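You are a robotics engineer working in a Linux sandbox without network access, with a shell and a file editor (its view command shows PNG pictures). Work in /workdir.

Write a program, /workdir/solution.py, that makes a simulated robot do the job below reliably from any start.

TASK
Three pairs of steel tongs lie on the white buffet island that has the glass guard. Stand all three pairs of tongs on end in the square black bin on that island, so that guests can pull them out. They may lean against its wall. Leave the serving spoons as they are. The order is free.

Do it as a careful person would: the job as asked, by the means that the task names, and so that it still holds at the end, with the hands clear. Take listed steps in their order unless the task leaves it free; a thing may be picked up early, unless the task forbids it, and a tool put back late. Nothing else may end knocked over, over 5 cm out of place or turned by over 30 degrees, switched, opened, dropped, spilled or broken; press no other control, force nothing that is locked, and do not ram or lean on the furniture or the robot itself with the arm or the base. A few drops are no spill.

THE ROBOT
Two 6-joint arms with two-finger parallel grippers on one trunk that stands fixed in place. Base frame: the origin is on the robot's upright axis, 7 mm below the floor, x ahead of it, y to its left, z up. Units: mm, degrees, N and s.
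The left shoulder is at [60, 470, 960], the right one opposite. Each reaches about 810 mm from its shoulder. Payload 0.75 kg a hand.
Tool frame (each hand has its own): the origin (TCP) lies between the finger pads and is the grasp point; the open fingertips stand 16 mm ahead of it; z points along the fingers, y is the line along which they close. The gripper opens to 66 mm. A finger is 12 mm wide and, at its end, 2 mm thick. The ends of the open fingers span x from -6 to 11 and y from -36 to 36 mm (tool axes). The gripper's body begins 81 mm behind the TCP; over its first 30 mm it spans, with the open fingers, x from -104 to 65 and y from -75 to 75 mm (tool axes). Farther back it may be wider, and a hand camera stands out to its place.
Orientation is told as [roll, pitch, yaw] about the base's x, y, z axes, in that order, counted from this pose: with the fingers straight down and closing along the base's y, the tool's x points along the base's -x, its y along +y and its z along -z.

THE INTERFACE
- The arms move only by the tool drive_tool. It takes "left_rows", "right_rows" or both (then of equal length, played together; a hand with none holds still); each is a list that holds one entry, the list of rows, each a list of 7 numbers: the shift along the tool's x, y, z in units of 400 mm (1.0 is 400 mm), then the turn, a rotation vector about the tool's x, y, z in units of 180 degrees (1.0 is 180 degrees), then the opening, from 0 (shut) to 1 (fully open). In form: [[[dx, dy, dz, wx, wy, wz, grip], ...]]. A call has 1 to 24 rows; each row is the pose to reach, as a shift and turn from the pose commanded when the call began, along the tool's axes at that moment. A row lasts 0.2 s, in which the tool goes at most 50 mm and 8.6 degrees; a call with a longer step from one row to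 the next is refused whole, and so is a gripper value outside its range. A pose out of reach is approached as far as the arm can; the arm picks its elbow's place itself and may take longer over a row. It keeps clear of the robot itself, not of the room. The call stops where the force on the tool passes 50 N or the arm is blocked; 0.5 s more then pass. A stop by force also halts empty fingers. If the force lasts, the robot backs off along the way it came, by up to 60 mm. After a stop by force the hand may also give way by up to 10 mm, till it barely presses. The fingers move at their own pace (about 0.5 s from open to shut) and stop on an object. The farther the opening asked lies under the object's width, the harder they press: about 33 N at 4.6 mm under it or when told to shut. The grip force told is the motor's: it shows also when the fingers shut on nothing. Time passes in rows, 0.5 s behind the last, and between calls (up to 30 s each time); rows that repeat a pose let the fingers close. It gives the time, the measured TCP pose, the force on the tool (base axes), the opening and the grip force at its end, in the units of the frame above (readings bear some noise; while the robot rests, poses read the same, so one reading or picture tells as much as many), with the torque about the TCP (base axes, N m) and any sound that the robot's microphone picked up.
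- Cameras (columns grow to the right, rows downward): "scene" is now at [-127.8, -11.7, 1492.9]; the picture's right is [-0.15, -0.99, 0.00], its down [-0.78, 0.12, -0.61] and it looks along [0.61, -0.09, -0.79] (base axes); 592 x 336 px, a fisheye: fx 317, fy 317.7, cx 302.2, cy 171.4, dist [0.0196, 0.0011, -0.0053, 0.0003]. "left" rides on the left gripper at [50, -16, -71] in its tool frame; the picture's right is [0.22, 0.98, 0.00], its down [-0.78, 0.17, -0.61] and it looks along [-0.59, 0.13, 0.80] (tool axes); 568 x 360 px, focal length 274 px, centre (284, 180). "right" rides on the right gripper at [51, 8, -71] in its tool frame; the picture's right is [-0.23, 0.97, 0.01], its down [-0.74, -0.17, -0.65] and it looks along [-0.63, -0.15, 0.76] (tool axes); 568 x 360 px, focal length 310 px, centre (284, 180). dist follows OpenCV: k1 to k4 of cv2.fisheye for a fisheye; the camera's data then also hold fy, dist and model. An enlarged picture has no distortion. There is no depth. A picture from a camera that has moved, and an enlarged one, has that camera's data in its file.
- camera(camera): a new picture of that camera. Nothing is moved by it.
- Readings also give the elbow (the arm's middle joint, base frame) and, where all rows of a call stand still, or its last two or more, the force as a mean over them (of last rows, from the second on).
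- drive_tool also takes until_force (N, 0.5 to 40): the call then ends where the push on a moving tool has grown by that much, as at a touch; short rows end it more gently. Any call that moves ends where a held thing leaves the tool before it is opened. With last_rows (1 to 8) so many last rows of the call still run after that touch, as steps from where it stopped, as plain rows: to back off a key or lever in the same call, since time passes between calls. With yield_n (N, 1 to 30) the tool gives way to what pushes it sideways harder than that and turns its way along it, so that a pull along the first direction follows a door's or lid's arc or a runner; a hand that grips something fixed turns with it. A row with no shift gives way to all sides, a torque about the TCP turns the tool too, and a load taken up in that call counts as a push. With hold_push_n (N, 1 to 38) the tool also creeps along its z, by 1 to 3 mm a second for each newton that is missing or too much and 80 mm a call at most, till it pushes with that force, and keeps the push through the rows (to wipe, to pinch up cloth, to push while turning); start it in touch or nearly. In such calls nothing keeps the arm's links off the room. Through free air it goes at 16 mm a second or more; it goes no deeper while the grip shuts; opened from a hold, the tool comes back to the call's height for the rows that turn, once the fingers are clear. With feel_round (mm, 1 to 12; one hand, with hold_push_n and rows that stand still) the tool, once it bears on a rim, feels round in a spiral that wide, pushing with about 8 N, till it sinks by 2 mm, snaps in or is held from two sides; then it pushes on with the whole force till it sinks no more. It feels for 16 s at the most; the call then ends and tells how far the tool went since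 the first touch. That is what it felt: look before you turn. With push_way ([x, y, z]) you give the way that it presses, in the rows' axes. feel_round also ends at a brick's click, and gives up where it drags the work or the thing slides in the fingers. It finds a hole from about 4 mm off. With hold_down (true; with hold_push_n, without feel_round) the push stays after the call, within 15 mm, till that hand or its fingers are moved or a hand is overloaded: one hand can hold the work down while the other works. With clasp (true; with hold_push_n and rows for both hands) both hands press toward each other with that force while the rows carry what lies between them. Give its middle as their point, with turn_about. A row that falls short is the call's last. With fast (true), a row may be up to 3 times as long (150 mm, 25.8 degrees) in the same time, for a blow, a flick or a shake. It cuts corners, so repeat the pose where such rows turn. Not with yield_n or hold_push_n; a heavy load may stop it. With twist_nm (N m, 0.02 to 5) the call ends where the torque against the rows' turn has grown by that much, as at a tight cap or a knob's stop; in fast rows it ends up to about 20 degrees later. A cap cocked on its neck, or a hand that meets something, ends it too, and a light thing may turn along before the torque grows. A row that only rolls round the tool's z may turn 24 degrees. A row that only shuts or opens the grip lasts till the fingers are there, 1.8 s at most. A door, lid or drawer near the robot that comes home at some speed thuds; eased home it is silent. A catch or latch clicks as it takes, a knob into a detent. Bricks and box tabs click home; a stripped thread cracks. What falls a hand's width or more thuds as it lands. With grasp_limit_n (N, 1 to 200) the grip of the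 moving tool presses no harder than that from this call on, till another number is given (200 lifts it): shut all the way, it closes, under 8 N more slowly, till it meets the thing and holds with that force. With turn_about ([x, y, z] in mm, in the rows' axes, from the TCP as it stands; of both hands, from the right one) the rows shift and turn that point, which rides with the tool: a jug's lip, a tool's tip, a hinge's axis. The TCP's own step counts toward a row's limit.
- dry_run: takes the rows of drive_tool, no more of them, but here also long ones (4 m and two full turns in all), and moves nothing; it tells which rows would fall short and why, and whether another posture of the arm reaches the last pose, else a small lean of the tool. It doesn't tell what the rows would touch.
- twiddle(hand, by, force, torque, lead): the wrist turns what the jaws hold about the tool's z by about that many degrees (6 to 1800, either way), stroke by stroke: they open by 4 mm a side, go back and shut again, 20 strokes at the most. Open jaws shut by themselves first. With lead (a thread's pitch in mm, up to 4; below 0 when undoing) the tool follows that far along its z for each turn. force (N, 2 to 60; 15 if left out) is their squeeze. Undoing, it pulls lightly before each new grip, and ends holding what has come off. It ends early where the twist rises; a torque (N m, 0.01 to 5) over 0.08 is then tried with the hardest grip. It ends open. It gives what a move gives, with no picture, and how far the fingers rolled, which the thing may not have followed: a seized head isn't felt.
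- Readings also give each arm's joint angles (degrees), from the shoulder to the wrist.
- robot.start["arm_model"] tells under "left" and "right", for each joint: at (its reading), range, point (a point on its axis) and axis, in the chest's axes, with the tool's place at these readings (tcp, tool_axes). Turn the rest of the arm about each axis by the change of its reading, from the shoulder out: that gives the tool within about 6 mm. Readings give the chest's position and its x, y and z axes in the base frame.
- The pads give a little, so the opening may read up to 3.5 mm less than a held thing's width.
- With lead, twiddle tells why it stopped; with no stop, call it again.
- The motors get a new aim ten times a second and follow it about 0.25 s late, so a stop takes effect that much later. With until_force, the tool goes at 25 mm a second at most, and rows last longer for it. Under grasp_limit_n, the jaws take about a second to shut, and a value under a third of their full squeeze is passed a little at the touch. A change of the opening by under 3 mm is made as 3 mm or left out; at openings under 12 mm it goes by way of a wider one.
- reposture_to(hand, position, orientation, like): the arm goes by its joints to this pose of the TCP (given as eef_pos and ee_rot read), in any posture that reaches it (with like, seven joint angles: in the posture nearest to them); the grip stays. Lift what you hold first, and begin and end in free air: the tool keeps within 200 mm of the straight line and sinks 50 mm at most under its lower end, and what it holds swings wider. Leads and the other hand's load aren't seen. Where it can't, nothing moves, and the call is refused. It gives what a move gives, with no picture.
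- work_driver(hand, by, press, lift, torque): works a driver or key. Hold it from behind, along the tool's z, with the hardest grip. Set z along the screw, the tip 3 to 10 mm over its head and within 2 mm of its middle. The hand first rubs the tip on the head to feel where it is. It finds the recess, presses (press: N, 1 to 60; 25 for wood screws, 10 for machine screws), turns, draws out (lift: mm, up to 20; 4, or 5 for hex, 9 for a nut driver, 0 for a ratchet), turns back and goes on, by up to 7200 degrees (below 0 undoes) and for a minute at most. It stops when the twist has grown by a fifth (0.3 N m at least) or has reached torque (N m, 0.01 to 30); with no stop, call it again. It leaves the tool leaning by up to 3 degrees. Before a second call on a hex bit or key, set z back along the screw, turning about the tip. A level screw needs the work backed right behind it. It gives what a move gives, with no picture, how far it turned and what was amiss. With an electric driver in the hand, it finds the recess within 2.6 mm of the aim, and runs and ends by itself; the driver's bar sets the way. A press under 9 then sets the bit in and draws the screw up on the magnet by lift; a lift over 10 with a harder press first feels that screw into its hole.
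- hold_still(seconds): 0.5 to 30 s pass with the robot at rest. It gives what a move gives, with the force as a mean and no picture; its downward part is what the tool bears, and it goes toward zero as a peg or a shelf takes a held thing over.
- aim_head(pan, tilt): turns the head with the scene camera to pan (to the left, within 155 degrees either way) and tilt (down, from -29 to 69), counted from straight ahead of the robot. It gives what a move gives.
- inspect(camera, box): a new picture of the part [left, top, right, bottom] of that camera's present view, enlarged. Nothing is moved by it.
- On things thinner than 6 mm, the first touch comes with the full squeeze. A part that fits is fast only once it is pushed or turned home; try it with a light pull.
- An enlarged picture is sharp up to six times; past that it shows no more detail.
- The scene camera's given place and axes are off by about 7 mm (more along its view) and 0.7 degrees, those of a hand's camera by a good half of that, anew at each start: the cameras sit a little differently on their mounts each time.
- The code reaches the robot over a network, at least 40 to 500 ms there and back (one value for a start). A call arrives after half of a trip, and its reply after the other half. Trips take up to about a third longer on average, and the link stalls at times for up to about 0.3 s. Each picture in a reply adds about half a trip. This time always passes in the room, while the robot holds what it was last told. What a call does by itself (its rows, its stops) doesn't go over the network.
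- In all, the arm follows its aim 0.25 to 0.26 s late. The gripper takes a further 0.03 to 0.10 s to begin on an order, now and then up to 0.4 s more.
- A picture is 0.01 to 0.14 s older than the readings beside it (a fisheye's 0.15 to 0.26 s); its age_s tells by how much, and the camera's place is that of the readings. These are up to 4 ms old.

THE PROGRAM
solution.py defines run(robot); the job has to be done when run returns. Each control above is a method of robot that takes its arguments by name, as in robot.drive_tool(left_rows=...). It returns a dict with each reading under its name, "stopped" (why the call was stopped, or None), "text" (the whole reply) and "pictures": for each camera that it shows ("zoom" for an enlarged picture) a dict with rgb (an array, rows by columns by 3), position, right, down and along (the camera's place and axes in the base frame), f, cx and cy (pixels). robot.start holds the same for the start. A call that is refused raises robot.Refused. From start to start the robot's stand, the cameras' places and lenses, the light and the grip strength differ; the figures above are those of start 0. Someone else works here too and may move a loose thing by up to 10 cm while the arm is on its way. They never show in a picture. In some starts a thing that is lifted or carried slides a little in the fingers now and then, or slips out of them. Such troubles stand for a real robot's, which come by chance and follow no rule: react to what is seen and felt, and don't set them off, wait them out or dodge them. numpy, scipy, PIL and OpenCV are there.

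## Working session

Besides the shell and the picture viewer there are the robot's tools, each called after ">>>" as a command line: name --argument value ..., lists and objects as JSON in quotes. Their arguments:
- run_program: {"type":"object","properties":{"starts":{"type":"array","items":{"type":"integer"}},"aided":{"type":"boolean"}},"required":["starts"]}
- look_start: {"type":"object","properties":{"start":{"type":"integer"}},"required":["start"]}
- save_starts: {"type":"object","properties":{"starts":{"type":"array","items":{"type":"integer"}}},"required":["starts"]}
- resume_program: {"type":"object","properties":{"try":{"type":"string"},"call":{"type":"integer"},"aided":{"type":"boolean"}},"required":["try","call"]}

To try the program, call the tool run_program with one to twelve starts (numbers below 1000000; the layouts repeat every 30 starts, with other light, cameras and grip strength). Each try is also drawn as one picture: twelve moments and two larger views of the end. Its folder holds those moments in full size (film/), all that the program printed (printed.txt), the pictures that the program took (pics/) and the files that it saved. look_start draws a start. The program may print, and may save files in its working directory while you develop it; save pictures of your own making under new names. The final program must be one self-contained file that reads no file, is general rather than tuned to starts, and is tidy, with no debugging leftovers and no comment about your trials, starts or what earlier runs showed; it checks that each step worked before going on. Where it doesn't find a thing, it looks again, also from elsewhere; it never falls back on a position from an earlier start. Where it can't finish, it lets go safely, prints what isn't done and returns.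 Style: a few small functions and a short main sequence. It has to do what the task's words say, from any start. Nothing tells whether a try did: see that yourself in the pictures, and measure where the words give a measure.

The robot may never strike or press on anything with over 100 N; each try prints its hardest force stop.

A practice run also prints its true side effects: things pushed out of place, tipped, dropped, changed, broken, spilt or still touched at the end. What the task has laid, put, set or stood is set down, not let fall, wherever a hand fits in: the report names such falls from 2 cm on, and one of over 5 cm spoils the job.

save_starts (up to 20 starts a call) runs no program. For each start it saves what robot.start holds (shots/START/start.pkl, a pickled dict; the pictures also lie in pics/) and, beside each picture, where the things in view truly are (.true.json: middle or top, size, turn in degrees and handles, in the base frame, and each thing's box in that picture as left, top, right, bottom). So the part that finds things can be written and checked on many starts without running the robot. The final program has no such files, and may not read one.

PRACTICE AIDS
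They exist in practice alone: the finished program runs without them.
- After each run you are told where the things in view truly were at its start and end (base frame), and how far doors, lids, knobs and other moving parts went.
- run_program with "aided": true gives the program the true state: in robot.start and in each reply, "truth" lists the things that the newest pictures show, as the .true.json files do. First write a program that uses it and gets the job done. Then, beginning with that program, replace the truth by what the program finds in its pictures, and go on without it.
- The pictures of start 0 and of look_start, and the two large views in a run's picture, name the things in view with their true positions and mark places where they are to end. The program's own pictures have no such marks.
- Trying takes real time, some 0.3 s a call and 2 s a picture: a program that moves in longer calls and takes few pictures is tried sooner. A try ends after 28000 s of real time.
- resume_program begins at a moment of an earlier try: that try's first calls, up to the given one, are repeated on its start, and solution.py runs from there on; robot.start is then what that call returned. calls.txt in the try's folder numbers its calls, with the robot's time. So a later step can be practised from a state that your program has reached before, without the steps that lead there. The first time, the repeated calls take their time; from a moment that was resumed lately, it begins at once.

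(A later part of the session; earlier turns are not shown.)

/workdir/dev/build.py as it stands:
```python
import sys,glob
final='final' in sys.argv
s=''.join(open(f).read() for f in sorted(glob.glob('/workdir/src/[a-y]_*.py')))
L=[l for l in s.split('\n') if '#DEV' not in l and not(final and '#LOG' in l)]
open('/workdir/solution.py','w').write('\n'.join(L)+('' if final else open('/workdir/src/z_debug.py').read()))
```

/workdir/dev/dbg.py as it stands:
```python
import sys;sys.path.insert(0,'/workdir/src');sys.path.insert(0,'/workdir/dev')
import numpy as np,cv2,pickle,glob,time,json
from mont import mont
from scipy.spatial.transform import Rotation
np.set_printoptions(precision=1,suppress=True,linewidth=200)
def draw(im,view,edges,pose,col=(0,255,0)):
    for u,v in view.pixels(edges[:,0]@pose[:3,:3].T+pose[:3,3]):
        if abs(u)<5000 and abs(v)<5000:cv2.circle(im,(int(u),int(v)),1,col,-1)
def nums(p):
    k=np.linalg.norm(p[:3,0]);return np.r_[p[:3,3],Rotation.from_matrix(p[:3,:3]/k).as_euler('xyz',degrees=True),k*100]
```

```bash
cd /workdir && python3 dev/build.py && wc -l src/*.py solution.py && cat src/c_main.py
```

```text
  205 src/a_geo.py
  193 src/b_plan.py
  520 src/c_main.py
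   39 src/z_debug.py
  955 solution.py
 1912 total
from b_plan import *  #DEV


# ---------------------------------------------------------------- the room and the arms

PAIRS = 3
COUNTER_HEIGHT = 900    # usual for a buffet: where the search for the island's height begins
FULLY_OPEN = 66
HINGE_WIDTH = 17        # of tongs that are squeezed shut
FINGER = [(-1, 0, 16), (9, 0, 16), (-14, 0, -55), (16, 15, -16), (24, 36, -55)]
FINGER_EDGES = outline(mirrored([[(-8.6, 33, -25.7), (-1.4, 33, 16.3), (9.1, 34, 16.3), (15.6, 47.3, -15.7)]]), 3)


class Room:
    """What the scene camera has shown of the island, the bin and the tongs."""

    def __init__(self, robot):
        self.robot = robot
        self.offset = np.zeros(3)
        self.lying, self.standing = [], []
        self.fisheye = self.island = self.bin = None

    def aim(self, pan):
        self.robot.aim_head(pan=float(pan), tilt=38)
        self.fisheye = self.robot.camera(camera="scene")["pictures"]["scene"]

    def zoom(self, point, half):
        """An enlarged view, half pixels either way from the point."""
        picture = self.fisheye
        x, y, z = np.dot([picture["right"], picture["down"], picture["along"]], point - picture["position"])
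        scale = picture["f"] * np.arctan2(np.hypot(x, y), z) / (np.hypot(x, y) + 1e-9)
        middle = np.clip([picture["cx"] + x * scale, picture["cy"] + y * scale],
                         half, np.subtract(picture["rgb"].shape[1::-1], half))
        box = [int(edge) for edge in (*(middle - half), *(middle + half))]
        view = View(self.robot.inspect(camera="scene", box=box)["pictures"]["zoom"], self.offset)
        for corners in ISLAND_FRINGES if self.island is not None else ():
            view.blank(apply(self.island, corners))
        return view

    def find_island(self):
        """Look round for the bin, and for the corner and glass guard of the island under it."""
        self.island = None
        for pan in (-10, -30, 15, -50, 40, -75, 65, 0):
            self.aim(pan)
            view = self.zoom(np.add(self.fisheye["position"], self.fisheye["along"]), 168)
            self.bin, bin_match = find_bin(view)
            corner, corner_match = find_corner(view, self.bin)
            log("island", corner, corner_match, "bin", self.bin, bin_match)  #LOG
            show("island", view, (BIN_EDGES, self.bin), (ISLAND_EDGES, corner))  #LOG
            if min(bin_match, corner_match) > 0.45:
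                self.island, self.bin[2, 3] = corner, corner[2, 3]
                return
        raise Setback("the island with the black bin wasn't found")

    def follow_bin(self, view):
        """Fit the bin anew, with what stands in it. Tells how far it has moved."""
        fits = [fit_bin(view, self.bin @ frame(yaw=yaw), (25, 25, 0, 0, 0, 8, 0.05)) for yaw in (0, 90)]
        fits.append(fit_bin(view, self.bin, (130, 130, 0, 0, 0, 45, 0), tries=60000))
        pose, match = best_of(fits)
        log("bin", pose, match, "moved", norm(place(pose - self.bin)))  #LOG
        if match < 0.42:
            return 0
        shift, self.bin = place(pose - self.bin), pose
        self.standing = [frame(*shift) @ feet for feet in self.standing]
        return norm(shift)

    def bin_has_moved(self):
        view = self.zoom(place(self.bin) + (0, 0, 70), 90)
        show("check", view, (BIN_EDGES, self.bin))  #LOG
        return self.follow_bin(view) > 25

    def add_standing(self, feet):
        """Note that tongs have been let go in the bin, where they come to rest upright."""
        spot = (*place(feet)[:2], self.bin[2, 3])
        self.standing.append(facing(spot, place(feet @ frame(1))) @ frame(size=size_of(feet)))

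    def missing(self):
        return PAIRS - len(self.standing) - len(self.lying)

    def spot_tongs(self, view):
        """Add the lying tongs in the view to those that are known."""
        for pose, edges in [(self.bin, BIN_EDGES)] + [(spot, LYING_EDGES) for spot in self.lying]:
            view.blank(apply(pose, edges[:, 0]))
        for spot, match in find_lying(view, self.island, self.bin, PAIRS - len(self.lying)):
            if match < (0.35 if self.missing() else 0.45):
                break
            self.lying.append(spot)
            del self.standing[PAIRS - len(self.lying):]

    def survey(self):
        """Look afresh where the bin stands and where tongs lie."""
        self.lying = []
        if self.standing: show("inside", self.zoom(place(self.bin) + (0, 0, 140), 30), *[(STANDING_EDGES, t) for t in self.standing])  #LOG
        for half in (105, 140):
            view = self.zoom(place(self.island @ frame(250, 210)), half)
            self.follow_bin(view)
            self.spot_tongs(view)
            show("survey", view, (BIN_EDGES, self.bin), *[(LYING_EDGES, t) for t in self.lying], *[(STANDING_EDGES, t) for t in self.standing])  #LOG
            if not self.missing():
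                return

    def correct(self, shift):
        """Move all that the scene camera has shown by what a closer look says it is off."""
        self.offset += shift
        for pose in [self.island, self.bin] + self.lying + self.standing:
            pose[:3, 3] += shift

    def solids(self, without=None):
        """The boxes that an arm has to keep off, but for those of one lying pair."""
        hinges = [spot @ LYING for spot in self.lying if spot is not without]
        hinges += [feet @ STANDING for feet in self.standing]
        tongs = [box for hinge in hinges for box in boxes(hinge, TONGS_BLOCKS)]
        return tongs + boxes(self.bin, BIN_BLOCKS) + boxes(self.island, GUARD_BLOCKS)

    def taken(self, without=None):
        """The boxes that carried tongs keep out of, so that they wouldn't fall on other tongs."""
        columns = [box for spot in self.lying if spot is not without for box in boxes(spot, TONGS_COLUMNS)]
        return columns + boxes(self.bin, BIN_BULK)

    def inland(self, points):
        """How far the points are inside the island's edges."""
        return apply(inv(self.island), points)[..., :2].min(-1)


def fit_bin(view, guess, spread, tries=6000):
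    """Fit the bin by its rim and its contour."""
    pixels = view.pixels(apply(guess, BIN_EDGES[:, 0])).astype(np.float32)
    hull = cv2.convexHull(pixels)
    outer = np.array([cv2.pointPolygonTest(hull, pixel, True) < 2 for pixel in pixels.tolist()])
    return view.fit(BIN_EDGES[outer | (BIN_EDGES[:, 0, 2] > 138)], guess, spread, tries)


def find_bin(view):
    """The best fit of the bin to one of the picture's dark spots, and its match."""
    grey = np.log(view.rgb.mean(2) + 20)
    dark = cv2.blur(grey, (300, 300)) - cv2.blur(grey, (80, 80))
    fits = []
    for _ in range(3):
        spot = cv2.minMaxLoc(dark)[3]
        cv2.circle(dark, spot, 80, 0, -1)
        ray = inv(view.lens) @ [*spot, 1]
        x, y, _ = view.eye + ray * (COUNTER_HEIGHT + 70 - view.eye[2]) / ray[2]
        fits += [fit_bin(view, frame(x, y, COUNTER_HEIGHT, yaw=yaw, size=size), (60, 60, 0, 0, 0, 20, 0.1))
                 for yaw in range(0, 180, 30) for size in (0.87, 1)]
    return best_of(fits)


def find_corner(view, bin_pose):
    """The island's near corner, with x along its right edge and y along its left, and its match."""
    def pose(x, y, z, yaw):
        return frame(*place(bin_pose), yaw=yaw) @ frame(-x, -y, z)

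    def worth(x, y, z, yaw):
        return view.match(ISLAND_EDGES, pose(x, y, z, yaw)) - (z / 50) ** 2

    view.blank(apply(bin_pose, BIN_EDGES[:, 0]))
    corner = pose(*evolve(worth, (50, 50, -30, -130), (700, 500, 30, 40), 150000, 200, 120))
    return corner, view.match(ISLAND_EDGES, corner[None])[0]


def find_lying(view, island, bin_pose, count):
    """So many spots beside the bin where tongs seem to lie on the island, each with its match, the best first."""
    x, y = np.mgrid[10:620:5, 10:500:5].reshape(2, -1)
    spots, turns = island @ frame(x, y, size=size_of(bin_pose)), frame(yaw=np.arange(0, 360, 6))
    matches = np.array([view.match(LYING_EDGES[::4], spots @ turn) for turn in turns])
    turn, spot = np.unravel_index(np.argsort(-matches, axis=None)[:8000], matches.shape)
    guesses = spots[spot] @ turns[turn]
    inside = clearance(apply(guesses, LYING_EDGES[::9, 0]), boxes(bin_pose, BIN_BULK)).min(-1) < -22
    for _ in range(count):
        best = guesses[np.argsort(inside - view.match(LYING_EDGES, guesses))[:5]]
        pose, match = best_of(view.fit(LYING_EDGES, guess, (15, 8, 0, 0, 0, 7, 0.04), 1000) for guess in best)
        log("lying", inv(island) @ pose, match)  #LOG
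        yield pose, match
        view.blank(apply(pose, LYING_EDGES[:, 0]))


class Arm(Reach):
    """One arm, with its gripper and its camera."""

    def __init__(self, robot, side):
        super().__init__(np.add(robot.start["chest position"], robot.start["arm_model"][side]["point"][1]))
        self.robot, self.side = robot, side
        self.home = frame(*self.shoulder + (230, 0, 200), pitch=180)
        self.opening = FULLY_OPEN
        self.load = None    # the feet of the tongs that the tool holds by their hinge, in its frame
        self.camera_error = np.zeros(3)
        self.read(robot.start)

    def read(self, reply):
        self.pose = frame(*reply[self.side + "_eef_pos"], *reply[self.side + "_ee_rot"]) @ frame(pitch=180)
        self.width, self.force = reply[self.side + "_grip_width"], reply[self.side + "_ft_force"]

    def send(self, shifts, turns, openings=None, **options):
        """Play these rows, and check that a load is still held. Tells why, if the arm was stopped."""
        openings = np.broadcast_to(openings or self.opening, len(shifts))
        rows = np.c_[shifts / 400, turns / 180, openings / FULLY_OPEN]
        try:
            reply = self.robot.drive_tool(**{self.side + "_rows": [rows.tolist()]}, **options)
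        except self.robot.Refused as refusal:
            log("REFUSED", str(refusal))  #LOG
            return str(refusal)
        self.read(reply)
        if self.load is not None and self.width < HINGE_WIDTH / 2:
            raise Setback("the tongs have slipped out")
        return reply["stopped"]

    def drive(self, goals, pace=40):
        """Go straight from goal to goal, by up to pace mm a row. Tells why, if the arm was stopped."""
        way = [self.pose]
        for goal in goals:
            shift, turn = steps(way[-1], goal)
            share = shares(int(max(norm(shift) / pace, norm(turn) / 8)) + 2, shift)[1:]
            turns = Rotation.from_rotvec(turn * share, degrees=True).as_euler("xyz", degrees=True)
            way += list(way[-1] @ frame(*(shift * share).T, *turns.T))
        for first in range(0, len(way) - 1, 22):
            stopped = self.send(*steps(way[first], np.array(way[first + 1:first + 23])))
            if stopped:
                return stopped

    def settle(self, goal, within=4):
        """Go to the goal, and make up for what the soft joints stay short of it."""
        for _ in range(6):
            shift, turn = steps(self.pose, goal)
            presses = self.force[2] > 22 and goal[2, 3] < self.pose[2, 3]
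            if max(norm(shift), norm(turn)) < within or presses or self.drive([goal], 20):
                break
        log("settled", _, *steps(self.pose, goal))  #LOG

    def travel(self, room, goal):
        stopped = self.drive(plan_travel(self, room, goal))
        if stopped:
            raise Setback(stopped)

    def lower(self, way):
        """Creep down the way till the tool bears lightly on something. Tells how far above the way's end that is."""
        stalls = 0
        for call in range(20):
            height = self.pose[2, 3]
            goal = at_height(way, height - 20)
            shift, turn = steps(self.pose, frame(z=height - goal[2, 3]) @ goal)
            share = shares(8, shift)[1:]
            stopped = self.send(shift * share, turn * share, hold_push_n=3, push_way=(-self.pose[2, :3]).tolist())
            log("creep", place(self.pose) - place(goal), height - self.pose[2, 3], self.force)  #LOG
            short = self.pose[2, 3] - way[-1][2, 3]
            stalls = stalls + 1 if call > 0 and height - self.pose[2, 3] < 3 and self.force[2] > 0 else 0
            if stopped or stalls > (short > 14) or short < -25:
                break
        log("lowered", place(self.pose) - place(way[-1]))  #LOG
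        return short

    def grip(self, *openings):
        """Move the fingers through these openings."""
        self.opening = openings[-1]
        self.send(*np.zeros((2, len(openings) + 1, 3)), openings + openings[-1:])

    def release(self):
        """Let the tongs spread slowly. Gives the pose of their feet."""
        feet, self.load = self.pose @ self.load, None
        self.grip(*np.linspace(self.width + 4, 46, 7))
        return feet

    def picture(self):
        return self.robot.camera(camera=self.side)["pictures"][self.side]

    def view(self):
        view = View(self.picture(), self.pose[:3, :3] @ self.camera_error)
        for finger in mirrored([np.add(FINGER, (0, self.width / 2, 0))]):
            view.blank(apply(self.pose, finger))
        return view

    def get_ready(self):
        """Go home, and learn from the fingers in its picture where the hand's camera really sits."""
        self.drive([self.home, self.home])
        picture = self.picture()
        camera = frame(*picture["position"])
        camera[:3, :3] = np.transpose([picture["right"], picture["down"], picture["along"]])
        self.camera = inv(self.pose) @ camera
        self.field_of_view = np.array([picture["cx"], picture["cy"]]) / picture["f"]
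        fingers, match = View(picture).fit(FINGER_EDGES, self.pose, (12, 12, 12, 0, 0, 0, 0), pull=0.03)
        log("fingers", self.side, place(inv(self.pose) @ fingers), match)  #LOG
        if match > 0.3:
            self.camera_error = -place(inv(self.pose) @ fingers)

    def withdraw(self, room):
        """Back off from what the fingers are round, where there is room for it, and go home."""
        retreats = frame(z=(30, 0, 30, 0)) @ self.pose @ frame(z=(-50, -50, 0, -25))
        self.drive([retreats[self.leeway(retreats, room).clip(max=5).argmax()]], 15)
        self.drive(plan_travel(self, room, self.home))


# ---------------------------------------------------------------- the steps

def sight(arm, room, tongs, grip, skew, spread):
    """Fit the tongs in the hand's picture and correct the room by it. Gives how the hand's readings are askew."""
    view, hand = arm.view(), frame(*place(arm.pose))
    guess = hand @ skew @ inv(hand) @ tongs
    edges = view.visible(LYING_EDGES, guess)
    seen, match = view.fit(edges, guess, spread, tries=60000, pull=0.03) if len(edges) > 20 else (guess, 0)
    log("sight", inv(guess) @ seen, match, len(edges))  #LOG
    show("sight", view, (edges, seen))  #LOG
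    if match < 0.42:
        raise Setback("the tongs aren't where they lay")
    skew = seen @ inv(tongs)
    skew[:3, 3] = 0
    error = place(hand @ inv(skew) @ inv(hand) @ seen @ grip) - place(tongs @ grip)
    if norm(error) > 32:
        room.correct(error / 2)
        raise Setback("the cameras disagree: the tongs may have been moved")
    room.correct(error)
    log("offset", room.offset)  #LOG
    return skew


def hover(arm, room, tongs, grip):
    """Bring the open fingers over their place on the tongs, guided by the hand's camera."""
    look = plan_look(arm, room, tongs, rigid(tongs @ grip))
    arm.travel(room, look)
    arm.settle(look, 10)
    if room.bin_has_moved():
        raise Setback("the bin has been moved")
    skew = sight(arm, room, tongs, grip, frame(), (45, 45, 22, 7, 7, 10, 0))
    arm.settle(LIFT @ rigid(tongs @ grip), 7)
    return sight(arm, room, tongs, grip, skew, (14, 14, 12, 4, 4, 4, 0))


def shift_tongs(room, arm, tongs, way, grip):
    """Take the tongs by one paddle, and lay them down where the way ends."""
    arm.opening = 40
    hover(arm, room, tongs, way[0] @ grip)
    tools = rigid(tongs @ way @ grip)
    arm.settle(tools[0], 5)
    arm.grip(0)
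    log("width", "%.1f" % arm.width)  #LOG
    if not 0.8 < arm.width < 10:
        raise Setback("the fingers missed the paddle")
    arm.settle(LIFT @ tools[0], 10)
    stopped = arm.width < 0.8 or arm.drive(LIFT @ tools[1:], 30)
    if arm.width < 0.8:
        raise Setback("the paddle has slipped out")
    arm.lower([min(tools, key=lambda tool: norm(tool - arm.pose)) if stopped else tools[-1]])
    arm.grip(10, 30)


def take_by_hinge(room, arm, tongs):
    """Grip the tongs at their hinge end and lift them."""
    arm.opening = 58
    skew = hover(arm, room, tongs, HINGE_GRIP)
    goal = rigid(tongs @ HINGE_GRIP)
    goal[:3, :3] = skew[:3, :3] @ goal[:3, :3]
    if arm.lower([goal]) > 14:
        raise Setback("the fingers don't get down to the tongs")
    arm.grip(40, 30, 26, 22, 18, 0)
    log("width", arm.width)  #LOG
    if arm.width > HINGE_WIDTH / 2:
        arm.settle(frame(z=50) @ goal, 15)
    if arm.width < HINGE_WIDTH / 2:
        raise Setback("the fingers haven't got the tongs")
    room.lying = [other for other in room.lying if other is not tongs]
    arm.load = frame(size=size_of(tongs)) @ HANGING


def see_load(room, arm):
    """Look with the hand's camera and the head's how the tongs hang in the fingers, and where the bin is."""
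    near, far = arm.view(), room.zoom(place(room.bin) + (0, 0, 175), 85)
    room.follow_bin(far)
    beyond_fingers = HELD_EDGES[norm(HELD_EDGES[:, 0], axis=1) > 32]

    def fit(guess):
        held, near_match = near.fit(HELD_EDGES, guess, (12, 3, 10, 1, 14, 2, 0), 4000, 0.03)
        seen, far_match = far.fit(far.visible(beyond_fingers, held), held, (28, 28, 28, 5, 8, 8, 0), 30000, 0.05)
        log("   fit", inv(arm.pose) @ held, near_match, inv(held) @ seen, far_match)  #LOG
        return seen, 2 * near_match + far_match

    seen, match = best_of(map(fit, arm.pose @ frame(pitch=(0, -25, -50, -75), size=size_of(arm.load))))
    log("in hand", inv(arm.pose) @ seen, match, arm.width)  #LOG
    show("above", far, (HELD_EDGES, seen), (BIN_EDGES, room.bin), (SHUT_EDGES[:1], seen @ HANGING))  #LOG
    show("held", near, (HELD_EDGES, seen))  #LOG
    if match < 0.72:
        raise Setback("the tongs can't be made out in the hand")
    arm.load = inv(arm.pose) @ seen @ HANGING


def bring_over_bin(room, arm):
    """Carry the tongs till a look shows them over their place in the bin. Gives the tool's way down."""
    way, _ = plan_stand(arm, room, arm.load)
    for _ in range(3):
        arm.travel(room, way[0])
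        arm.settle(way[0], 8)
        see_load(room, arm)
        way, margin = plan_stand(arm, room, arm.load)
        if margin < -3:
            raise Setback("the tongs don't go into the bin as they are held")
        if norm(place((way[0] - arm.pose) @ arm.load)) < 35:
            break
    return way


def set_in_bin(room, arm):
    """Lower the tongs to the bin's floor and let go. If they end too high or too low, lift them out and try beside."""
    for aside in ((0, 0, 0), (6, 0, 0), (0, 14, 0), (0, -14, 0), (-8, 0, 0)):
        way = bring_over_bin(room, arm)
        way = frame(*(way[-1] @ arm.load)[:3, :3] @ aside) @ way
        arm.settle(way[0], 6)
        short = arm.lower(way)
        show("down", room.zoom(place(room.bin) + (0, 0, 120), 55), (SHUT_EDGES, arm.pose @ arm.load), (BIN_EDGES[:1], room.bin))  #LOG
        if -12 - norm(aside) < short < 18 and not room.bin_has_moved():
            clear = frame(z=35) @ arm.pose
            room.add_standing(arm.release())
            arm.settle(clear, 10)
            return
        arm.drive(way[way[:, 2, 3] > arm.pose[2, 3]][::-1], 15)
    raise Setback("the tongs don't bear on the bin's floor")


def lay_back(room, arm, tongs):
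    """Lay the tongs down where they lay. If they hang askew, their tips touch first and they swivel back."""
    share = 1 - shares(12, 0)
    hinge = frame(z=180 * share) @ rigid(tongs @ HINGE_GRIP) @ frame(pitch=25 * np.minimum(2 * share, 1))
    way = hinge @ frame(yaw=180 * (arm.load[0, 3] < 0))
    log("lay back", arm.load, arm.leeway(way, room))  #LOG
    arm.drive(plan_travel(arm, room, way[0]))
    arm.lower(way)
    arm.release()


def stand_tongs(room, arm, tongs):
    """Take the tongs by their hinge end, and stand them in the bin."""
    take_by_hinge(room, arm, tongs)
    try:
        set_in_bin(room, arm)
    except Setback:
        feet = arm.pose @ arm.load
        if arm.width > HINGE_WIDTH / 2:
            lay_back(room, arm, tongs)
        elif norm(place(feet - room.bin)[:2]) < 55:
            room.add_standing(feet)
        raise


def options(room, arms):
    """The steps that could come next, the simplest first: their worth, what to call, the arm and the rest."""
    margins = {arm: plan_stand(arm, room, frame(size=size_of(room.bin)) @ HANGING)[1] for arm in arms}
    for setter in (arm for arm in arms if margins[arm] >= min(1, max(margins.values()))):
        lying = sorted(room.lying, key=lambda tongs: norm(place(tongs) - setter.shoulder))
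        leeways = [hinge_leeway(setter, room, tongs, tongs) for tongs in lying]
        log("direct", np.array(leeways))  #LOG
        for tongs, leeway in zip(lying, leeways):
            yield 4 * (leeway - 3), stand_tongs, setter, tongs
        for tongs, leeway in zip(lying, leeways):
            shifts = []
            for arm in (arm for arm in arms if norm(place(tongs) - arm.shoulder) < 820):
                worth, way, grip = plan_shift(arm, setter, room, tongs)
                if hinge_leeway(setter, room, tongs @ way[-1], tongs) > leeway + 4:
                    shifts.append((worth, shift_tongs, arm, tongs, way, grip))
            yield from sorted(shifts, key=lambda shift: -shift[0])


def next_step(room, arms):
    """The first step that has room enough, else the least cramped one."""
    best = (-45,)
    for option in options(room, arms):
        best = max(best, option, key=lambda step: step[0])
        if best[0] > 0:
            break
    if not best[1:]:
        raise Setback("they can't be reached" if room.lying else "they weren't found")
    return best[1:]


def attempt(room, step, arm, *plan):
    """Do the step. Whether it works or not, the arm ends empty and out of the way."""
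    try:
        step(room, arm, *plan)
    except Setback as setback:
        log('SETBACK', str(setback))  #LOG
        print(f"A step has to be done again: {setback}.")
        arm.load = None
        arm.grip(max(arm.opening, 45))
    arm.withdraw(room)


def look_behind_bin(room, arm, yaw):
    """Search with the hand's camera where the bin hides the island from the head."""
    hidden = place(facing(place(room.bin), room.fisheye["position"]) @ frame(-170))
    spot = facing(hidden, arm.shoulder) @ frame(yaw=yaw)
    look = plan_look(arm, room, spot, frame(z=110) @ spot @ HINGE_GRIP)
    log("search", arm.side, look, arm.leeway(look, room))  #LOG
    if arm.leeway(look, room) > 0:
        arm.opening = FULLY_OPEN
        arm.travel(room, look)
        view = arm.view()
        room.spot_tongs(view)
        show("search", view, (BIN_EDGES, room.bin), *[(LYING_EDGES, t) for t in room.lying])  #LOG


# ---------------------------------------------------------------- the job

def stand_all(room, arms):
    """Look, take the next step, and look again, till no pair is left on the island."""
    for _ in range(18):
        room.survey()
        if len(room.standing) == PAIRS:
            return
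        for yaw, arm in product((150, -150), arms):
            if not room.lying:
                attempt(room, look_behind_bin, arm, yaw)
        attempt(room, *next_step(room, arms))
    raise Setback("too many attempts have failed")


def run(robot):
    arms = [Arm(robot, side) for side in ("right", "left")]
    room = Room(robot)
    try:
        for arm in arms:
            arm.get_ready()
        room.find_island()
        stand_all(room, arms)
    except Setback as setback:
        print(f"Not done: {PAIRS - len(room.standing)} of the {PAIRS} pairs of tongs aren't in the bin; {setback}.")
```

>>> run_program --starts '[144,145,146,147,148,149,150,151,152,153,154,155]' --aided true

```text
start 144: the program ran to its end; ended at 408 s after 204 calls; force stops 0; side effects: none; picture: runs/023_start144/film.png
truly, at the start (base frame, mm): pastry tongs middle [448.0, 85.0, 918.0], turned 43.0 degrees; left peel bin middle [548.0, -17.0, 966.0], turned -60.0 degrees; pastry tongs middle [535.0, 141.0, 918.0], turned 42.0 degrees; pastry tongs middle [667.0, 115.0, 918.0], turned 42.0 degrees; tongs arm middle [464.0, 120.0, 919.0], turned to -0.0 degrees (shut 0.0, open 16.0); tongs arm middle [551.0, 176.0, 919.0], turned to -0.0 degrees (shut 0.0, open 16.0)
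truly, at the end (base frame, mm): pastry tongs middle [583.0, -13.0, 987.0], turned 122.0 degrees; left peel bin middle [548.0, -17.0, 966.0], turned -60.0 degrees; pastry tongs middle [554.0, -25.0, 987.0], turned 122.0 degrees; pastry tongs middle [533.0, -35.0, 988.0], turned 122.0 degrees
truly, parts that move: tongs arm turns from 0 (shut) to 16 (open) degrees: -0 at the start, -0 to -0 on the way, -0 at the end; tongs arm turns from 0 (shut) to 16 (open) degrees: -0 at the start, -0 to -0 on the way, -0 at the end; tongs arm turns from 0 (shut) to 16 (open) degrees: -0 at the start, -0 to -0 on the way, -0 at the end; tongs arm turns from 0 (shut) to 16 (open) degrees: -0 at the start, -0 to -0 on the way, -0 at the end; tongs arm turns from 0 (shut) to 16 (open) degrees: -0 at the start, -0 to -0 on the way, -0 at the end; tongs arm turns from 0 (shut) to 16 (open) degrees: -0 at the start, -0 to -0 on the way, -0 at the end; tongs arm turns from 0 (shut) to 16 (open) degrees: -0 at the start, -0 to -0 on the way, -0 at the end; tongs arm turns from 0 (shut) to 16 (open) degrees: -0 at the start, -0 to -0 on the way, -0 at the end

start 145: the program ran to its end; ended at 463 s after 223 calls; force stops 0; side effects: none; picture: runs/023_start145/film.png
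truly, at the start (base frame, mm): pastry tongs middle [405.0, 123.0, 919.0], turned 50.0 degrees; left peel bin middle [529.0, 38.0, 968.0], turned -45.0 degrees; pastry tongs middle [491.0, 194.0, 919.0], turned 50.0 degrees; pastry tongs middle [627.0, 185.0, 919.0], turned 50.0 degrees; tongs arm middle [416.0, 161.0, 920.0], turned to -0.0 degrees (shut 0.0, open 16.0); tongs arm middle [502.0, 232.0, 920.0], turned to -0.0 degrees (shut 0.0, open 16.0)
truly, at the end (base frame, mm): pastry tongs middle [565.0, 41.0, 990.0], turned 138.0 degrees; left peel bin middle [530.0, 36.0, 968.0], turned -44.0 degrees; pastry tongs middle [546.0, 23.0, 990.0], turned 138.0 degrees; pastry tongs middle [526.0, 4.0, 990.0], turned 137.0 degrees
truly, parts that move: tongs arm turns from 0 (shut) to 16 (open) degrees: -0 at the start, -0 to -0 on the way, -0 at the end; tongs arm turns from 0 (shut) to 16 (open) degrees: -0 at the start, -0 to -0 on the way, -0 at the end; tongs arm turns from 0 (shut) to 16 (open) degrees: -0 at the start, -0 to -0 on the way, -0 at the end; tongs arm turns from 0 (shut) to 16 (open) degrees: -0 at the start, -0 to -0 on the way, -0 at the end; tongs arm turns from 0 (shut) to 16 (open) degrees: -0 at the start, -0 to -0 on the way, -0 at the end; tongs arm turns from 0 (shut) to 16 (open) degrees: -0 at the start, -0 to -0 on the way, -0 at the end; tongs arm turns from 0 (shut) to 16 (open) degrees: -0 at the start, -0 to -0 on the way, -0 at the end; tongs arm turns from 0 (shut) to 16 (open) degrees: -0 at the start, -0 to -0 on the way, -0 at the end

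start 146: the program ran to its end; ended at 363 s after 196 calls; force stops 0; side effects: none; picture: runs/023_start146/film.png
truly, at the start (base frame, mm): pastry tongs middle [403.0, 111.0, 923.0], turned 52.0 degrees; left peel bin middle [529.0, 29.0, 975.0], turned -33.0 degrees; pastry tongs middle [499.0, 176.0, 923.0], turned 52.0 degrees; pastry tongs middle [635.0, 171.0, 923.0], turned 52.0 degrees; tongs arm middle [413.0, 151.0, 925.0], turned to -0.0 degrees (shut 0.0, open 16.0); tongs arm middle [509.0, 216.0, 925.0], turned to -0.0 degrees (shut 0.0, open 16.0)
truly, at the end (base frame, mm): pastry tongs middle [546.0, 54.0, 999.0], turned 146.0 degrees; left peel bin middle [529.0, 29.0, 975.0], turned -33.0 degrees; pastry tongs middle [533.0, 38.0, 999.0], turned 146.0 degrees; pastry tongs middle [525.0, 2.0, 999.0], turned 142.0 degrees
truly, parts that move: tongs arm turns from 0 (shut) to 16 (open) degrees: -0 at the start, -0 to -0 on the way, -0 at the end; tongs arm turns from 0 (shut) to 16 (open) degrees: -0 at the start, -0 to -0 on the way, -0 at the end; tongs arm turns from 0 (shut) to 16 (open) degrees: -0 at the start, -0 to -0 on the way, -0 at the end; tongs arm turns from 0 (shut) to 16 (open) degrees: -0 at the start, -0 to -0 on the way, -0 at the end; tongs arm turns from 0 (shut) to 16 (open) degrees: -0 at the start, -0 to -0 on the way, -0 at the end; tongs arm turns from 0 (shut) to 16 (open) degrees: -0 at the start, -0 to -0 on the way, -0 at the end; tongs arm turns from 0 (shut) to 16 (open) degrees: -0 at the start, -0 to -0 on the way, -0 at the end; tongs arm turns from 0 (shut) to 16 (open) degrees: -0 at the start, -0 to -0 on the way, -0 at the end

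start 147: the program ran to its end; ended at 359 s after 192 calls; force stops 0; side effects: none; picture: runs/023_start147/film.png
truly, at the start (base frame, mm): pastry tongs middle [428.0, 84.0, 917.0], turned 38.0 degrees; left peel bin middle [519.0, -24.0, 966.0], turned -52.0 degrees; pastry tongs middle [527.0, 136.0, 917.0], turned 38.0 degrees; pastry tongs middle [658.0, 98.0, 917.0], turned 37.0 degrees; tongs arm middle [447.0, 119.0, 918.0], turned to -0.0 degrees (shut 0.0, open 16.0); tongs arm middle [546.0, 171.0, 918.0], turned to -0.0 degrees (shut 0.0, open 16.0)
truly, at the end (base frame, mm): pastry tongs middle [550.0, -17.0, 988.0], turned 122.0 degrees; left peel bin middle [519.0, -24.0, 966.0], turned -52.0 degrees; pastry tongs middle [529.0, -27.0, 988.0], turned 122.0 degrees; pastry tongs middle [502.0, -40.0, 988.0], turned 117.0 degrees
truly, parts that move: tongs arm turns from 0 (shut) to 16 (open) degrees: -0 at the start, -0 to -0 on the way, -0 at the end; tongs arm turns from 0 (shut) to 16 (open) degrees: -0 at the start, -0 to -0 on the way, -0 at the end; tongs arm turns from 0 (shut) to 16 (open) degrees: -0 at the start, -0 to -0 on the way, -0 at the end; tongs arm turns from 0 (shut) to 16 (open) degrees: -0 at the start, -0 to -0 on the way, -0 at the end; tongs arm turns from 0 (shut) to 16 (open) degrees: -0 at the start, -0 to -0 on the way, -0 at the end; tongs arm turns from 0 (shut) to 16 (open) degrees: -0 at the start, -0 to -0 on the way, -0 at the end; tongs arm turns from 0 (shut) to 16 (open) degrees: -0 at the start, -0 to -0 on the way, -0 at the end; tongs arm turns from 0 (shut) to 16 (open) degrees: -0 at the start, -0 to -0 on the way, -0 at the end

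start 148: the program ran to its end; ended at 405 s after 196 calls; force stops 0; side effects: none; picture: runs/023_start148/film.png
truly, at the start (base frame, mm): pastry tongs middle [448.0, 36.0, 913.0], turned 40.0 degrees; left peel bin middle [537.0, -70.0, 962.0], turned -52.0 degrees; pastry tongs middle [536.0, 87.0, 913.0], turned 40.0 degrees; pastry tongs middle [668.0, 54.0, 913.0], turned 40.0 degrees
truly, at the end (base frame, mm): pastry tongs middle [619.0, -89.0, 984.0], turned 106.0 degrees; left peel bin middle [596.0, -103.0, 962.0], turned -52.0 degrees; pastry tongs middle [607.0, -108.0, 984.0], turned 117.0 degrees; pastry tongs middle [584.0, -130.0, 984.0], turned 127.0 degrees
truly, parts that move: tongs arm turns from 0 (shut) to 16 (open) degrees: -0 at the start, -0 to -0 on the way, -0 at the end; tongs arm turns from 0 (shut) to 16 (open) degrees: -0 at the start, -0 to -0 on the way, -0 at the end; tongs arm turns from 0 (shut) to 16 (open) degrees: -0 at the start, -0 to -0 on the way, -0 at the end; tongs arm turns from 0 (shut) to 16 (open) degrees: -0 at the start, -0 to -0 on the way, -0 at the end; tongs arm turns from 0 (shut) to 16 (open) degrees: -0 at the start, -0 to -0 on the way, -0 at the end; tongs arm turns from 0 (shut) to 16 (open) degrees: -0 at the start, -0 to -0 on the way, -0 at the end; tongs arm turns from 0 (shut) to 16 (open) degrees: -0 at the start, -0 to -0 on the way, -0 at the end; tongs arm turns from 0 (shut) to 16 (open) degrees: -0 at the start, -0 to -0 on the way, -0 at the end
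A step has to be done again: the bin has been moved.

start 149: the program ran to its end; ended at 406 s after 211 calls; force stops 0; side effects: none; picture: runs/023_start149/film.png
truly, at the start (base frame, mm): pastry tongs middle [437.0, 119.0, 906.0], turned 43.0 degrees; left peel bin middle [542.0, 2.0, 957.0], turned -46.0 degrees; pastry tongs middle [525.0, 160.0, 906.0], turned 43.0 degrees; pastry tongs middle [658.0, 135.0, 906.0], turned 43.0 degrees; tongs arm middle [453.0, 157.0, 907.0], turned to -0.0 degrees (shut 0.0, open 16.0); tongs arm middle [541.0, 198.0, 907.0], turned to -0.0 degrees (shut 0.0, open 16.0)
truly, at the end (base frame, mm): pastry tongs middle [573.0, 7.0, 980.0], turned 107.0 degrees; left peel bin middle [542.0, 2.0, 957.0], turned -46.0 degrees; pastry tongs middle [551.0, 3.0, 981.0], turned 107.0 degrees; pastry tongs middle [535.0, -30.0, 980.0], turned 119.0 degrees
truly, parts that move: tongs arm turns from 0 (shut) to 16 (open) degrees: -0 at the start, -0 to -0 on the way, -0 at the end; tongs arm turns from 0 (shut) to 16 (open) degrees: -0 at the start, -0 to -0 on the way, -0 at the end; tongs arm turns from 0 (shut) to 16 (open) degrees: -0 at the start, -0 to -0 on the way, -0 at the end; tongs arm turns from 0 (shut) to 16 (open) degrees: -0 at the start, -0 to -0 on the way, -0 at the end; tongs arm turns from 0 (shut) to 16 (open) degrees: -0 at the start, -0 to -0 on the way, -0 at the end; tongs arm turns from 0 (shut) to 16 (open) degrees: -0 at the start, -0 to -0 on the way, -0 at the end; tongs arm turns from 0 (shut) to 16 (open) degrees: -0 at the start, -0 to -0 on the way, -0 at the end; tongs arm turns from 0 (shut) to 16 (open) degrees: -0 at the start, -0 to -0 on the way, -0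 at the end

start 150: the program ran to its end; ended at 369 s after 200 calls; force stops 0; side effects: none; picture: runs/023_start150/film.png
truly, at the start (base frame, mm): pastry tongs middle [427.0, -192.0, 920.0], turned 45.0 degrees; left peel bin middle [541.0, -285.0, 969.0], turned -44.0 degrees; pastry tongs middle [518.0, -127.0, 920.0], turned 45.0 degrees; pastry tongs middle [653.0, -146.0, 920.0], turned 45.0 degrees; tongs arm middle [441.0, -155.0, 921.0], turned to -0.0 degrees (shut 0.0, open 16.0); tongs arm middle [532.0, -90.0, 921.0], turned to -0.0 degrees (shut 0.0, open 16.0)
truly, at the end (base frame, mm): pastry tongs middle [555.0, -264.0, 991.0], turned 115.0 degrees; left peel bin middle [541.0, -284.0, 969.0], turned -44.0 degrees; pastry tongs middle [555.0, -295.0, 991.0], turned 131.0 degrees; pastry tongs middle [534.0, -310.0, 991.0], turned 130.0 degrees; tongs arm middle [514.0, -286.0, 975.0], turned to 3.1 degrees (shut 0.0, open 16.0); tongs arm middle [531.0, -267.0, 975.0], turned to -0.0 degrees (shut 0.0, open 16.0); tongs arm middle [540.0, -232.0, 975.0], turned to -0.0 degrees (shut 0.0, open 16.0)
truly, parts that move: tongs arm turns from 0 (shut) to 16 (open) degrees: -0 at the start, -0 to -0 on the way, -0 at the end; tongs arm turns from 0 (shut) to 16 (open) degrees: -0 at the start, -0 to -0 on the way, -0 at the end; tongs arm turns from 0 (shut) to 16 (open) degrees: -0 at the start, -0 to -0 on the way, -0 at the end; tongs arm turns from 0 (shut) to 16 (open) degrees: -0 at the start, -0 to -0 on the way, -0 at the end; tongs arm turns from 0 (shut) to 16 (open) degrees: 0 at the start, 0 to 0 on the way, 0 at the end; tongs arm turns from 0 (shut) to 16 (open) degrees: -0 at the start,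 -0 to -0 on the way, -0 at the end; tongs arm turns from 0 (shut) to 16 (open) degrees: -0 at the start, -0 to -0 on the way, -0 at the end; tongs arm turns from 0 (shut) to 16 (open) degrees: -0 at the start, -0 to -0 on the way, -0 at the end
A step has to be done again: the paddle has slipped out.

start 151: the program ran to its end; ended at 407 s after 211 calls; force stops 0; side effects: none; picture: runs/023_start151/film.png
truly, at the start (base frame, mm): pastry tongs middle [401.0, 110.0, 925.0], turned 48.0 degrees; left peel bin middle [533.0, 6.0, 979.0], turned -38.0 degrees; pastry tongs middle [511.0, 159.0, 925.0], turned 48.0 degrees; pastry tongs middle [647.0, 145.0, 925.0], turned 48.0 degrees; tongs arm middle [415.0, 151.0, 926.0], turned to -0.0 degrees (shut 0.0, open 16.0); tongs arm middle [525.0, 200.0, 926.0], turned to -0.0 degrees (shut 0.0, open 16.0)
truly, at the end (base frame, mm): pastry tongs middle [564.0, 20.0, 1004.0], turned 128.0 degrees; left peel bin middle [533.0, 6.0, 979.0], turned -38.0 degrees; pastry tongs middle [544.0, 7.0, 1004.0], turned 128.0 degrees; pastry tongs middle [518.0, -17.0, 1004.0], turned 130.0 degrees
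truly, parts that move: tongs arm turns from 0 (shut) to 16 (open) degrees: -0 at the start, -0 to -0 on the way, -0 at the end; tongs arm turns from 0 (shut) to 16 (open) degrees: -0 at the start, -0 to -0 on the way, -0 at the end; tongs arm turns from 0 (shut) to 16 (open) degrees: -0 at the start, -0 to -0 on the way, -0 at the end; tongs arm turns from 0 (shut) to 16 (open) degrees: -0 at the start, -0 to -0 on the way, -0 at the end; tongs arm turns from 0 (shut) to 16 (open) degrees: -0 at the start, -0 to -0 on the way, -0 at the end; tongs arm turns from 0 (shut) to 16 (open) degrees: -0 at the start, -0 to -0 on the way, -0 at the end; tongs arm turns from 0 (shut) to 16 (open) degrees: -0 at the start, -0 to -0 on the way, -0 at the end; tongs arm turns from 0 (shut) to 16 (open) degrees: -0 at the start, -0 to -0 on the way, -0 at the end
A step has to be done again: the fingers haven't got the tongs.

start 152: the program ran to its end; ended at 371 s after 195 calls; force stops 0; side effects: none; picture: runs/023_start152/film.png
truly, at the start (base frame, mm): pastry tongs middle [390.0, 116.0, 903.0], turned 39.0 degrees; left peel bin middle [489.0, 12.0, 952.0], turned -55.0 degrees; pastry tongs middle [488.0, 169.0, 903.0], turned 39.0 degrees; pastry tongs middle [619.0, 133.0, 903.0], turned 39.0 degrees; tongs arm middle [408.0, 151.0, 905.0], turned to -0.0 degrees (shut 0.0, open 16.0); tongs arm middle [506.0, 204.0, 905.0], turned to -0.0 degrees (shut 0.0, open 16.0)
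truly, at the end (base frame, mm): pastry tongs middle [529.0, 17.0, 974.0], turned 117.0 degrees; left peel bin middle [489.0, 12.0, 952.0], turned -55.0 degrees; pastry tongs middle [501.0, -3.0, 974.0], turned 115.0 degrees; pastry tongs middle [479.0, -10.0, 975.0], turned 115.0 degrees
truly, parts that move: tongs arm turns from 0 (shut) to 16 (open) degrees: -0 at the start, -0 to -0 on the way, -0 at the end; tongs arm turns from 0 (shut) to 16 (open) degrees: -0 at the start, -0 to -0 on the way, -0 at the end; tongs arm turns from 0 (shut) to 16 (open) degrees: -0 at the start, -0 to -0 on the way, -0 at the end; tongs arm turns from 0 (shut) to 16 (open) degrees: -0 at the start, -0 to -0 on the way, -0 at the end; tongs arm turns from 0 (shut) to 16 (open) degrees: -0 at the start, -0 to -0 on the way, -0 at the end; tongs arm turns from 0 (shut) to 16 (open) degrees: -0 at the start, -0 to -0 on the way, -0 at the end; tongs arm turns from 0 (shut) to 16 (open) degrees: -0 at the start, -0 to -0 on the way, -0 at the end; tongs arm turns from 0 (shut) to 16 (open) degrees: -0 at the start, -0 to -0 on the way, -0 at the end

start 153: the program ran to its end; ended at 349 s after 191 calls; force stops 0; side effects: none; picture: runs/023_start153/film.png
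truly, at the start (base frame, mm): pastry tongs middle [425.0, 83.0, 914.0], turned 41.0 degrees; left peel bin middle [544.0, -32.0, 969.0], turned -49.0 degrees; pastry tongs middle [540.0, 120.0, 914.0], turned 41.0 degrees; pastry tongs middle [673.0, 92.0, 914.0], turned 42.0 degrees; tongs arm middle [444.0, 124.0, 915.0], turned to -0.0 degrees (shut 0.0, open 16.0)
truly, at the end (base frame, mm): pastry tongs middle [595.0, -25.0, 994.0], turned 145.0 degrees; left peel bin middle [544.0, -32.0, 969.0], turned -49.0 degrees; pastry tongs middle [556.0, -44.0, 994.0], turned 126.0 degrees; pastry tongs middle [532.0, -58.0, 994.0], turned 124.0 degrees
truly, parts that move: tongs arm turns from 0 (shut) to 16 (open) degrees: -0 at the start, -0 to -0 on the way, -0 at the end; tongs arm turns from 0 (shut) to 16 (open) degrees: -0 at the start, -0 to -0 on the way, -0 at the end; tongs arm turns from 0 (shut) to 16 (open) degrees: -0 at the start, -0 to -0 on the way, -0 at the end; tongs arm turns from 0 (shut) to 16 (open) degrees: -0 at the start, -0 to -0 on the way, -0 at the end; tongs arm turns from 0 (shut) to 16 (open) degrees: 0 at the start, 0 to 0 on the way, 0 at the end; tongs arm turns from 0 (shut) to 16 (open) degrees: -0 at the start, -0 to -0 on the way, -0 at the end; tongs arm turns from 0 (shut) to 16 (open) degrees: -0 at the start, -0 to -0 on the way, -0 at the end; tongs arm turns from 0 (shut) to 16 (open) degrees: -0 at the start, -0 to -0 on the way, -0 at the end

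start 154: the program ran to its end; ended at 384 s after 192 calls; force stops 0; side effects: none; picture: runs/023_start154/film.png
truly, at the start (base frame, mm): pastry tongs middle [412.0, 153.0, 922.0], turned 49.0 degrees; left peel bin middle [524.0, 42.0, 973.0], turned -47.0 degrees; pastry tongs middle [495.0, 204.0, 922.0], turned 49.0 degrees; pastry tongs middle [630.0, 192.0, 922.0], turned 49.0 degrees; tongs arm middle [424.0, 192.0, 924.0], turned to -0.0 degrees (shut 0.0, open 16.0); tongs arm middle [508.0, 243.0, 924.0], turned to -0.0 degrees (shut 0.0, open 16.0)
truly, at the end (base frame, mm): pastry tongs middle [549.0, 58.0, 996.0], turned 137.0 degrees; left peel bin middle [524.0, 42.0, 973.0], turned -47.0 degrees; pastry tongs middle [535.0, 46.0, 996.0], turned 137.0 degrees; pastry tongs middle [511.0, 21.0, 996.0], turned 132.0 degrees
truly, parts that move: tongs arm turns from 0 (shut) to 16 (open) degrees: -0 at the start, -0 to -0 on the way, -0 at the end; tongs arm turns from 0 (shut) to 16 (open) degrees: -0 at the start, -0 to -0 on the way, -0 at the end; tongs arm turns from 0 (shut) to 16 (open) degrees: -0 at the start, -0 to -0 on the way, -0 at the end; tongs arm turns from 0 (shut) to 16 (open) degrees: -0 at the start, -0 to -0 on the way, -0 at the end; tongs arm turns from 0 (shut) to 16 (open) degrees: -0 at the start, -0 to -0 on the way, -0 at the end; tongs arm turns from 0 (shut) to 16 (open) degrees: -0 at the start, -0 to -0 on the way, -0 at the end; tongs arm turns from 0 (shut) to 16 (open) degrees: -0 at the start, -0 to -0 on the way, -0 at the end; tongs arm turns from 0 (shut) to 16 (open) degrees: -0 at the start, -0 to -0 on the way, -0 at the end

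start 155: the program ran to its end; ended at 360 s after 187 calls; force stops 0; side effects: none; picture: runs/023_start155/film.png
truly, at the start (base frame, mm): pastry tongs middle [440.0, 89.0, 909.0], turned 37.0 degrees; left peel bin middle [532.0, -30.0, 961.0], turned -52.0 degrees; pastry tongs middle [549.0, 130.0, 909.0], turned 37.0 degrees; pastry tongs middle [678.0, 92.0, 909.0], turned 37.0 degrees; tongs arm middle [460.0, 126.0, 910.0], turned to -0.0 degrees (shut 0.0, open 16.0); tongs arm middle [569.0, 166.0, 910.0], turned to -0.0 degrees (shut 0.0, open 16.0)
truly, at the end (base frame, mm): pastry tongs middle [573.0, -17.0, 984.0], turned 124.0 degrees; left peel bin middle [532.0, -30.0, 961.0], turned -52.0 degrees; pastry tongs middle [522.0, -31.0, 984.0], turned 100.0 degrees; pastry tongs middle [515.0, -55.0, 984.0], turned 117.0 degrees
truly, parts that move: tongs arm turns from 0 (shut) to 16 (open) degrees: -0 at the start, -0 to -0 on the way, -0 at the end; tongs arm turns from 0 (shut) to 16 (open) degrees: -0 at the start, -0 to -0 on the way, -0 at the end; tongs arm turns from 0 (shut) to 16 (open) degrees: -0 at the start, -0 to -0 on the way, -0 at the end; tongs arm turns from 0 (shut) to 16 (open) degrees: -0 at the start, -0 to -0 on the way, -0 at the end; tongs arm turns from 0 (shut) to 16 (open) degrees: -0 at the start, -0 to -0 on the way, -0 at the end; tongs arm turns from 0 (shut) to 16 (open) degrees: -0 at the start, -0 to -0 on the way, -0 at the end; tongs arm turns from 0 (shut) to 16 (open) degrees: -0 at the start, -0 to -0 on the way, -0 at the end; tongs arm turns from 0 (shut) to 16 (open) degrees: -0 at the start, -0 to -0 on the way, -0 at the end
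```

```bash
cd /workdir/dev && python3 rep.py '023*' 2>&1 | tail -40
```

```text
023_start144 204 tilts [0, 0, 2] bin moves [] min: bin 0.5 sight 0.72 hand 1.15 looks 3 lowers 9
     113    ! S heard: thud|stopped in row 5 (right hand): the held thing left the tool; the commanded pose is now the measured one
023_start145 223 tilts [0, 1, 2] bin moves [(181, 2)] min: bin 0.51 sight 0.78 hand 1.01 looks 5 lowers 11
023_start146 196 tilts [0, 2, 0] bin moves [] min: bin 0.35 sight 0.73 hand 1.05 looks 3 lowers 9
023_start147 192 tilts [0, 1, 3] bin moves [] min: bin 0.19 sight 0.73 hand 1.07 looks 3 lowers 9
023_start148 196 tilts [0, 0, 0] bin moves [(36, 68)] min: bin 0.45 sight 0.7 hand 1.18 looks 3 lowers 9
      37 bin [597 -102 902 0 0 129 88] 0.78 moved 67
      37 SETBACK the bin has been moved
023_start149 211 tilts [0, 0, 0] bin moves [] min: bin 0.24 sight 0.44 hand 1.11 looks 3 lowers 10
023_start150 200 tilts [0, 0, 2] bin moves [] min: bin 0.24 sight 0.59 hand 1.16 looks 3 lowers 9
      18    ! S stopped in row 6 (right hand): the held thing left the tool; the commanded pose is now the measured one
      18 SETBACK the paddle has slipped out
023_start151 211 tilts [0, 2, 0] bin moves [] min: bin 0.24 sight 0.64 hand 1.17 looks 3 lowers 10
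     108    ! S stopped in row 3 (right hand): the held thing left the tool; the commanded pose is now the measured one
     108 SETBACK the fingers haven't got the tongs
023_start152 195 tilts [0, 0, 2] bin moves [] min: bin 0.42 sight 0.63 hand 1.03 looks 3 lowers 9
023_start153 191 tilts [0, 0, 2] bin moves [] min: bin 0.38 sight 0.73 hand 1.11 looks 3 lowers 9
      40    ! S stopped in row 4 (right hand): the held thing left the tool; the commanded pose is now the measured one
023_start154 192 tilts [0, 2, 0] bin moves [] min: bin 0.32 sight 0.61 hand 1.05 looks 3 lowers 9
023_start155 187 tilts [0, 0, 0] bin moves [] min: bin 0.24 sight 0.68 hand 1.1 looks 3 lowers 9
```

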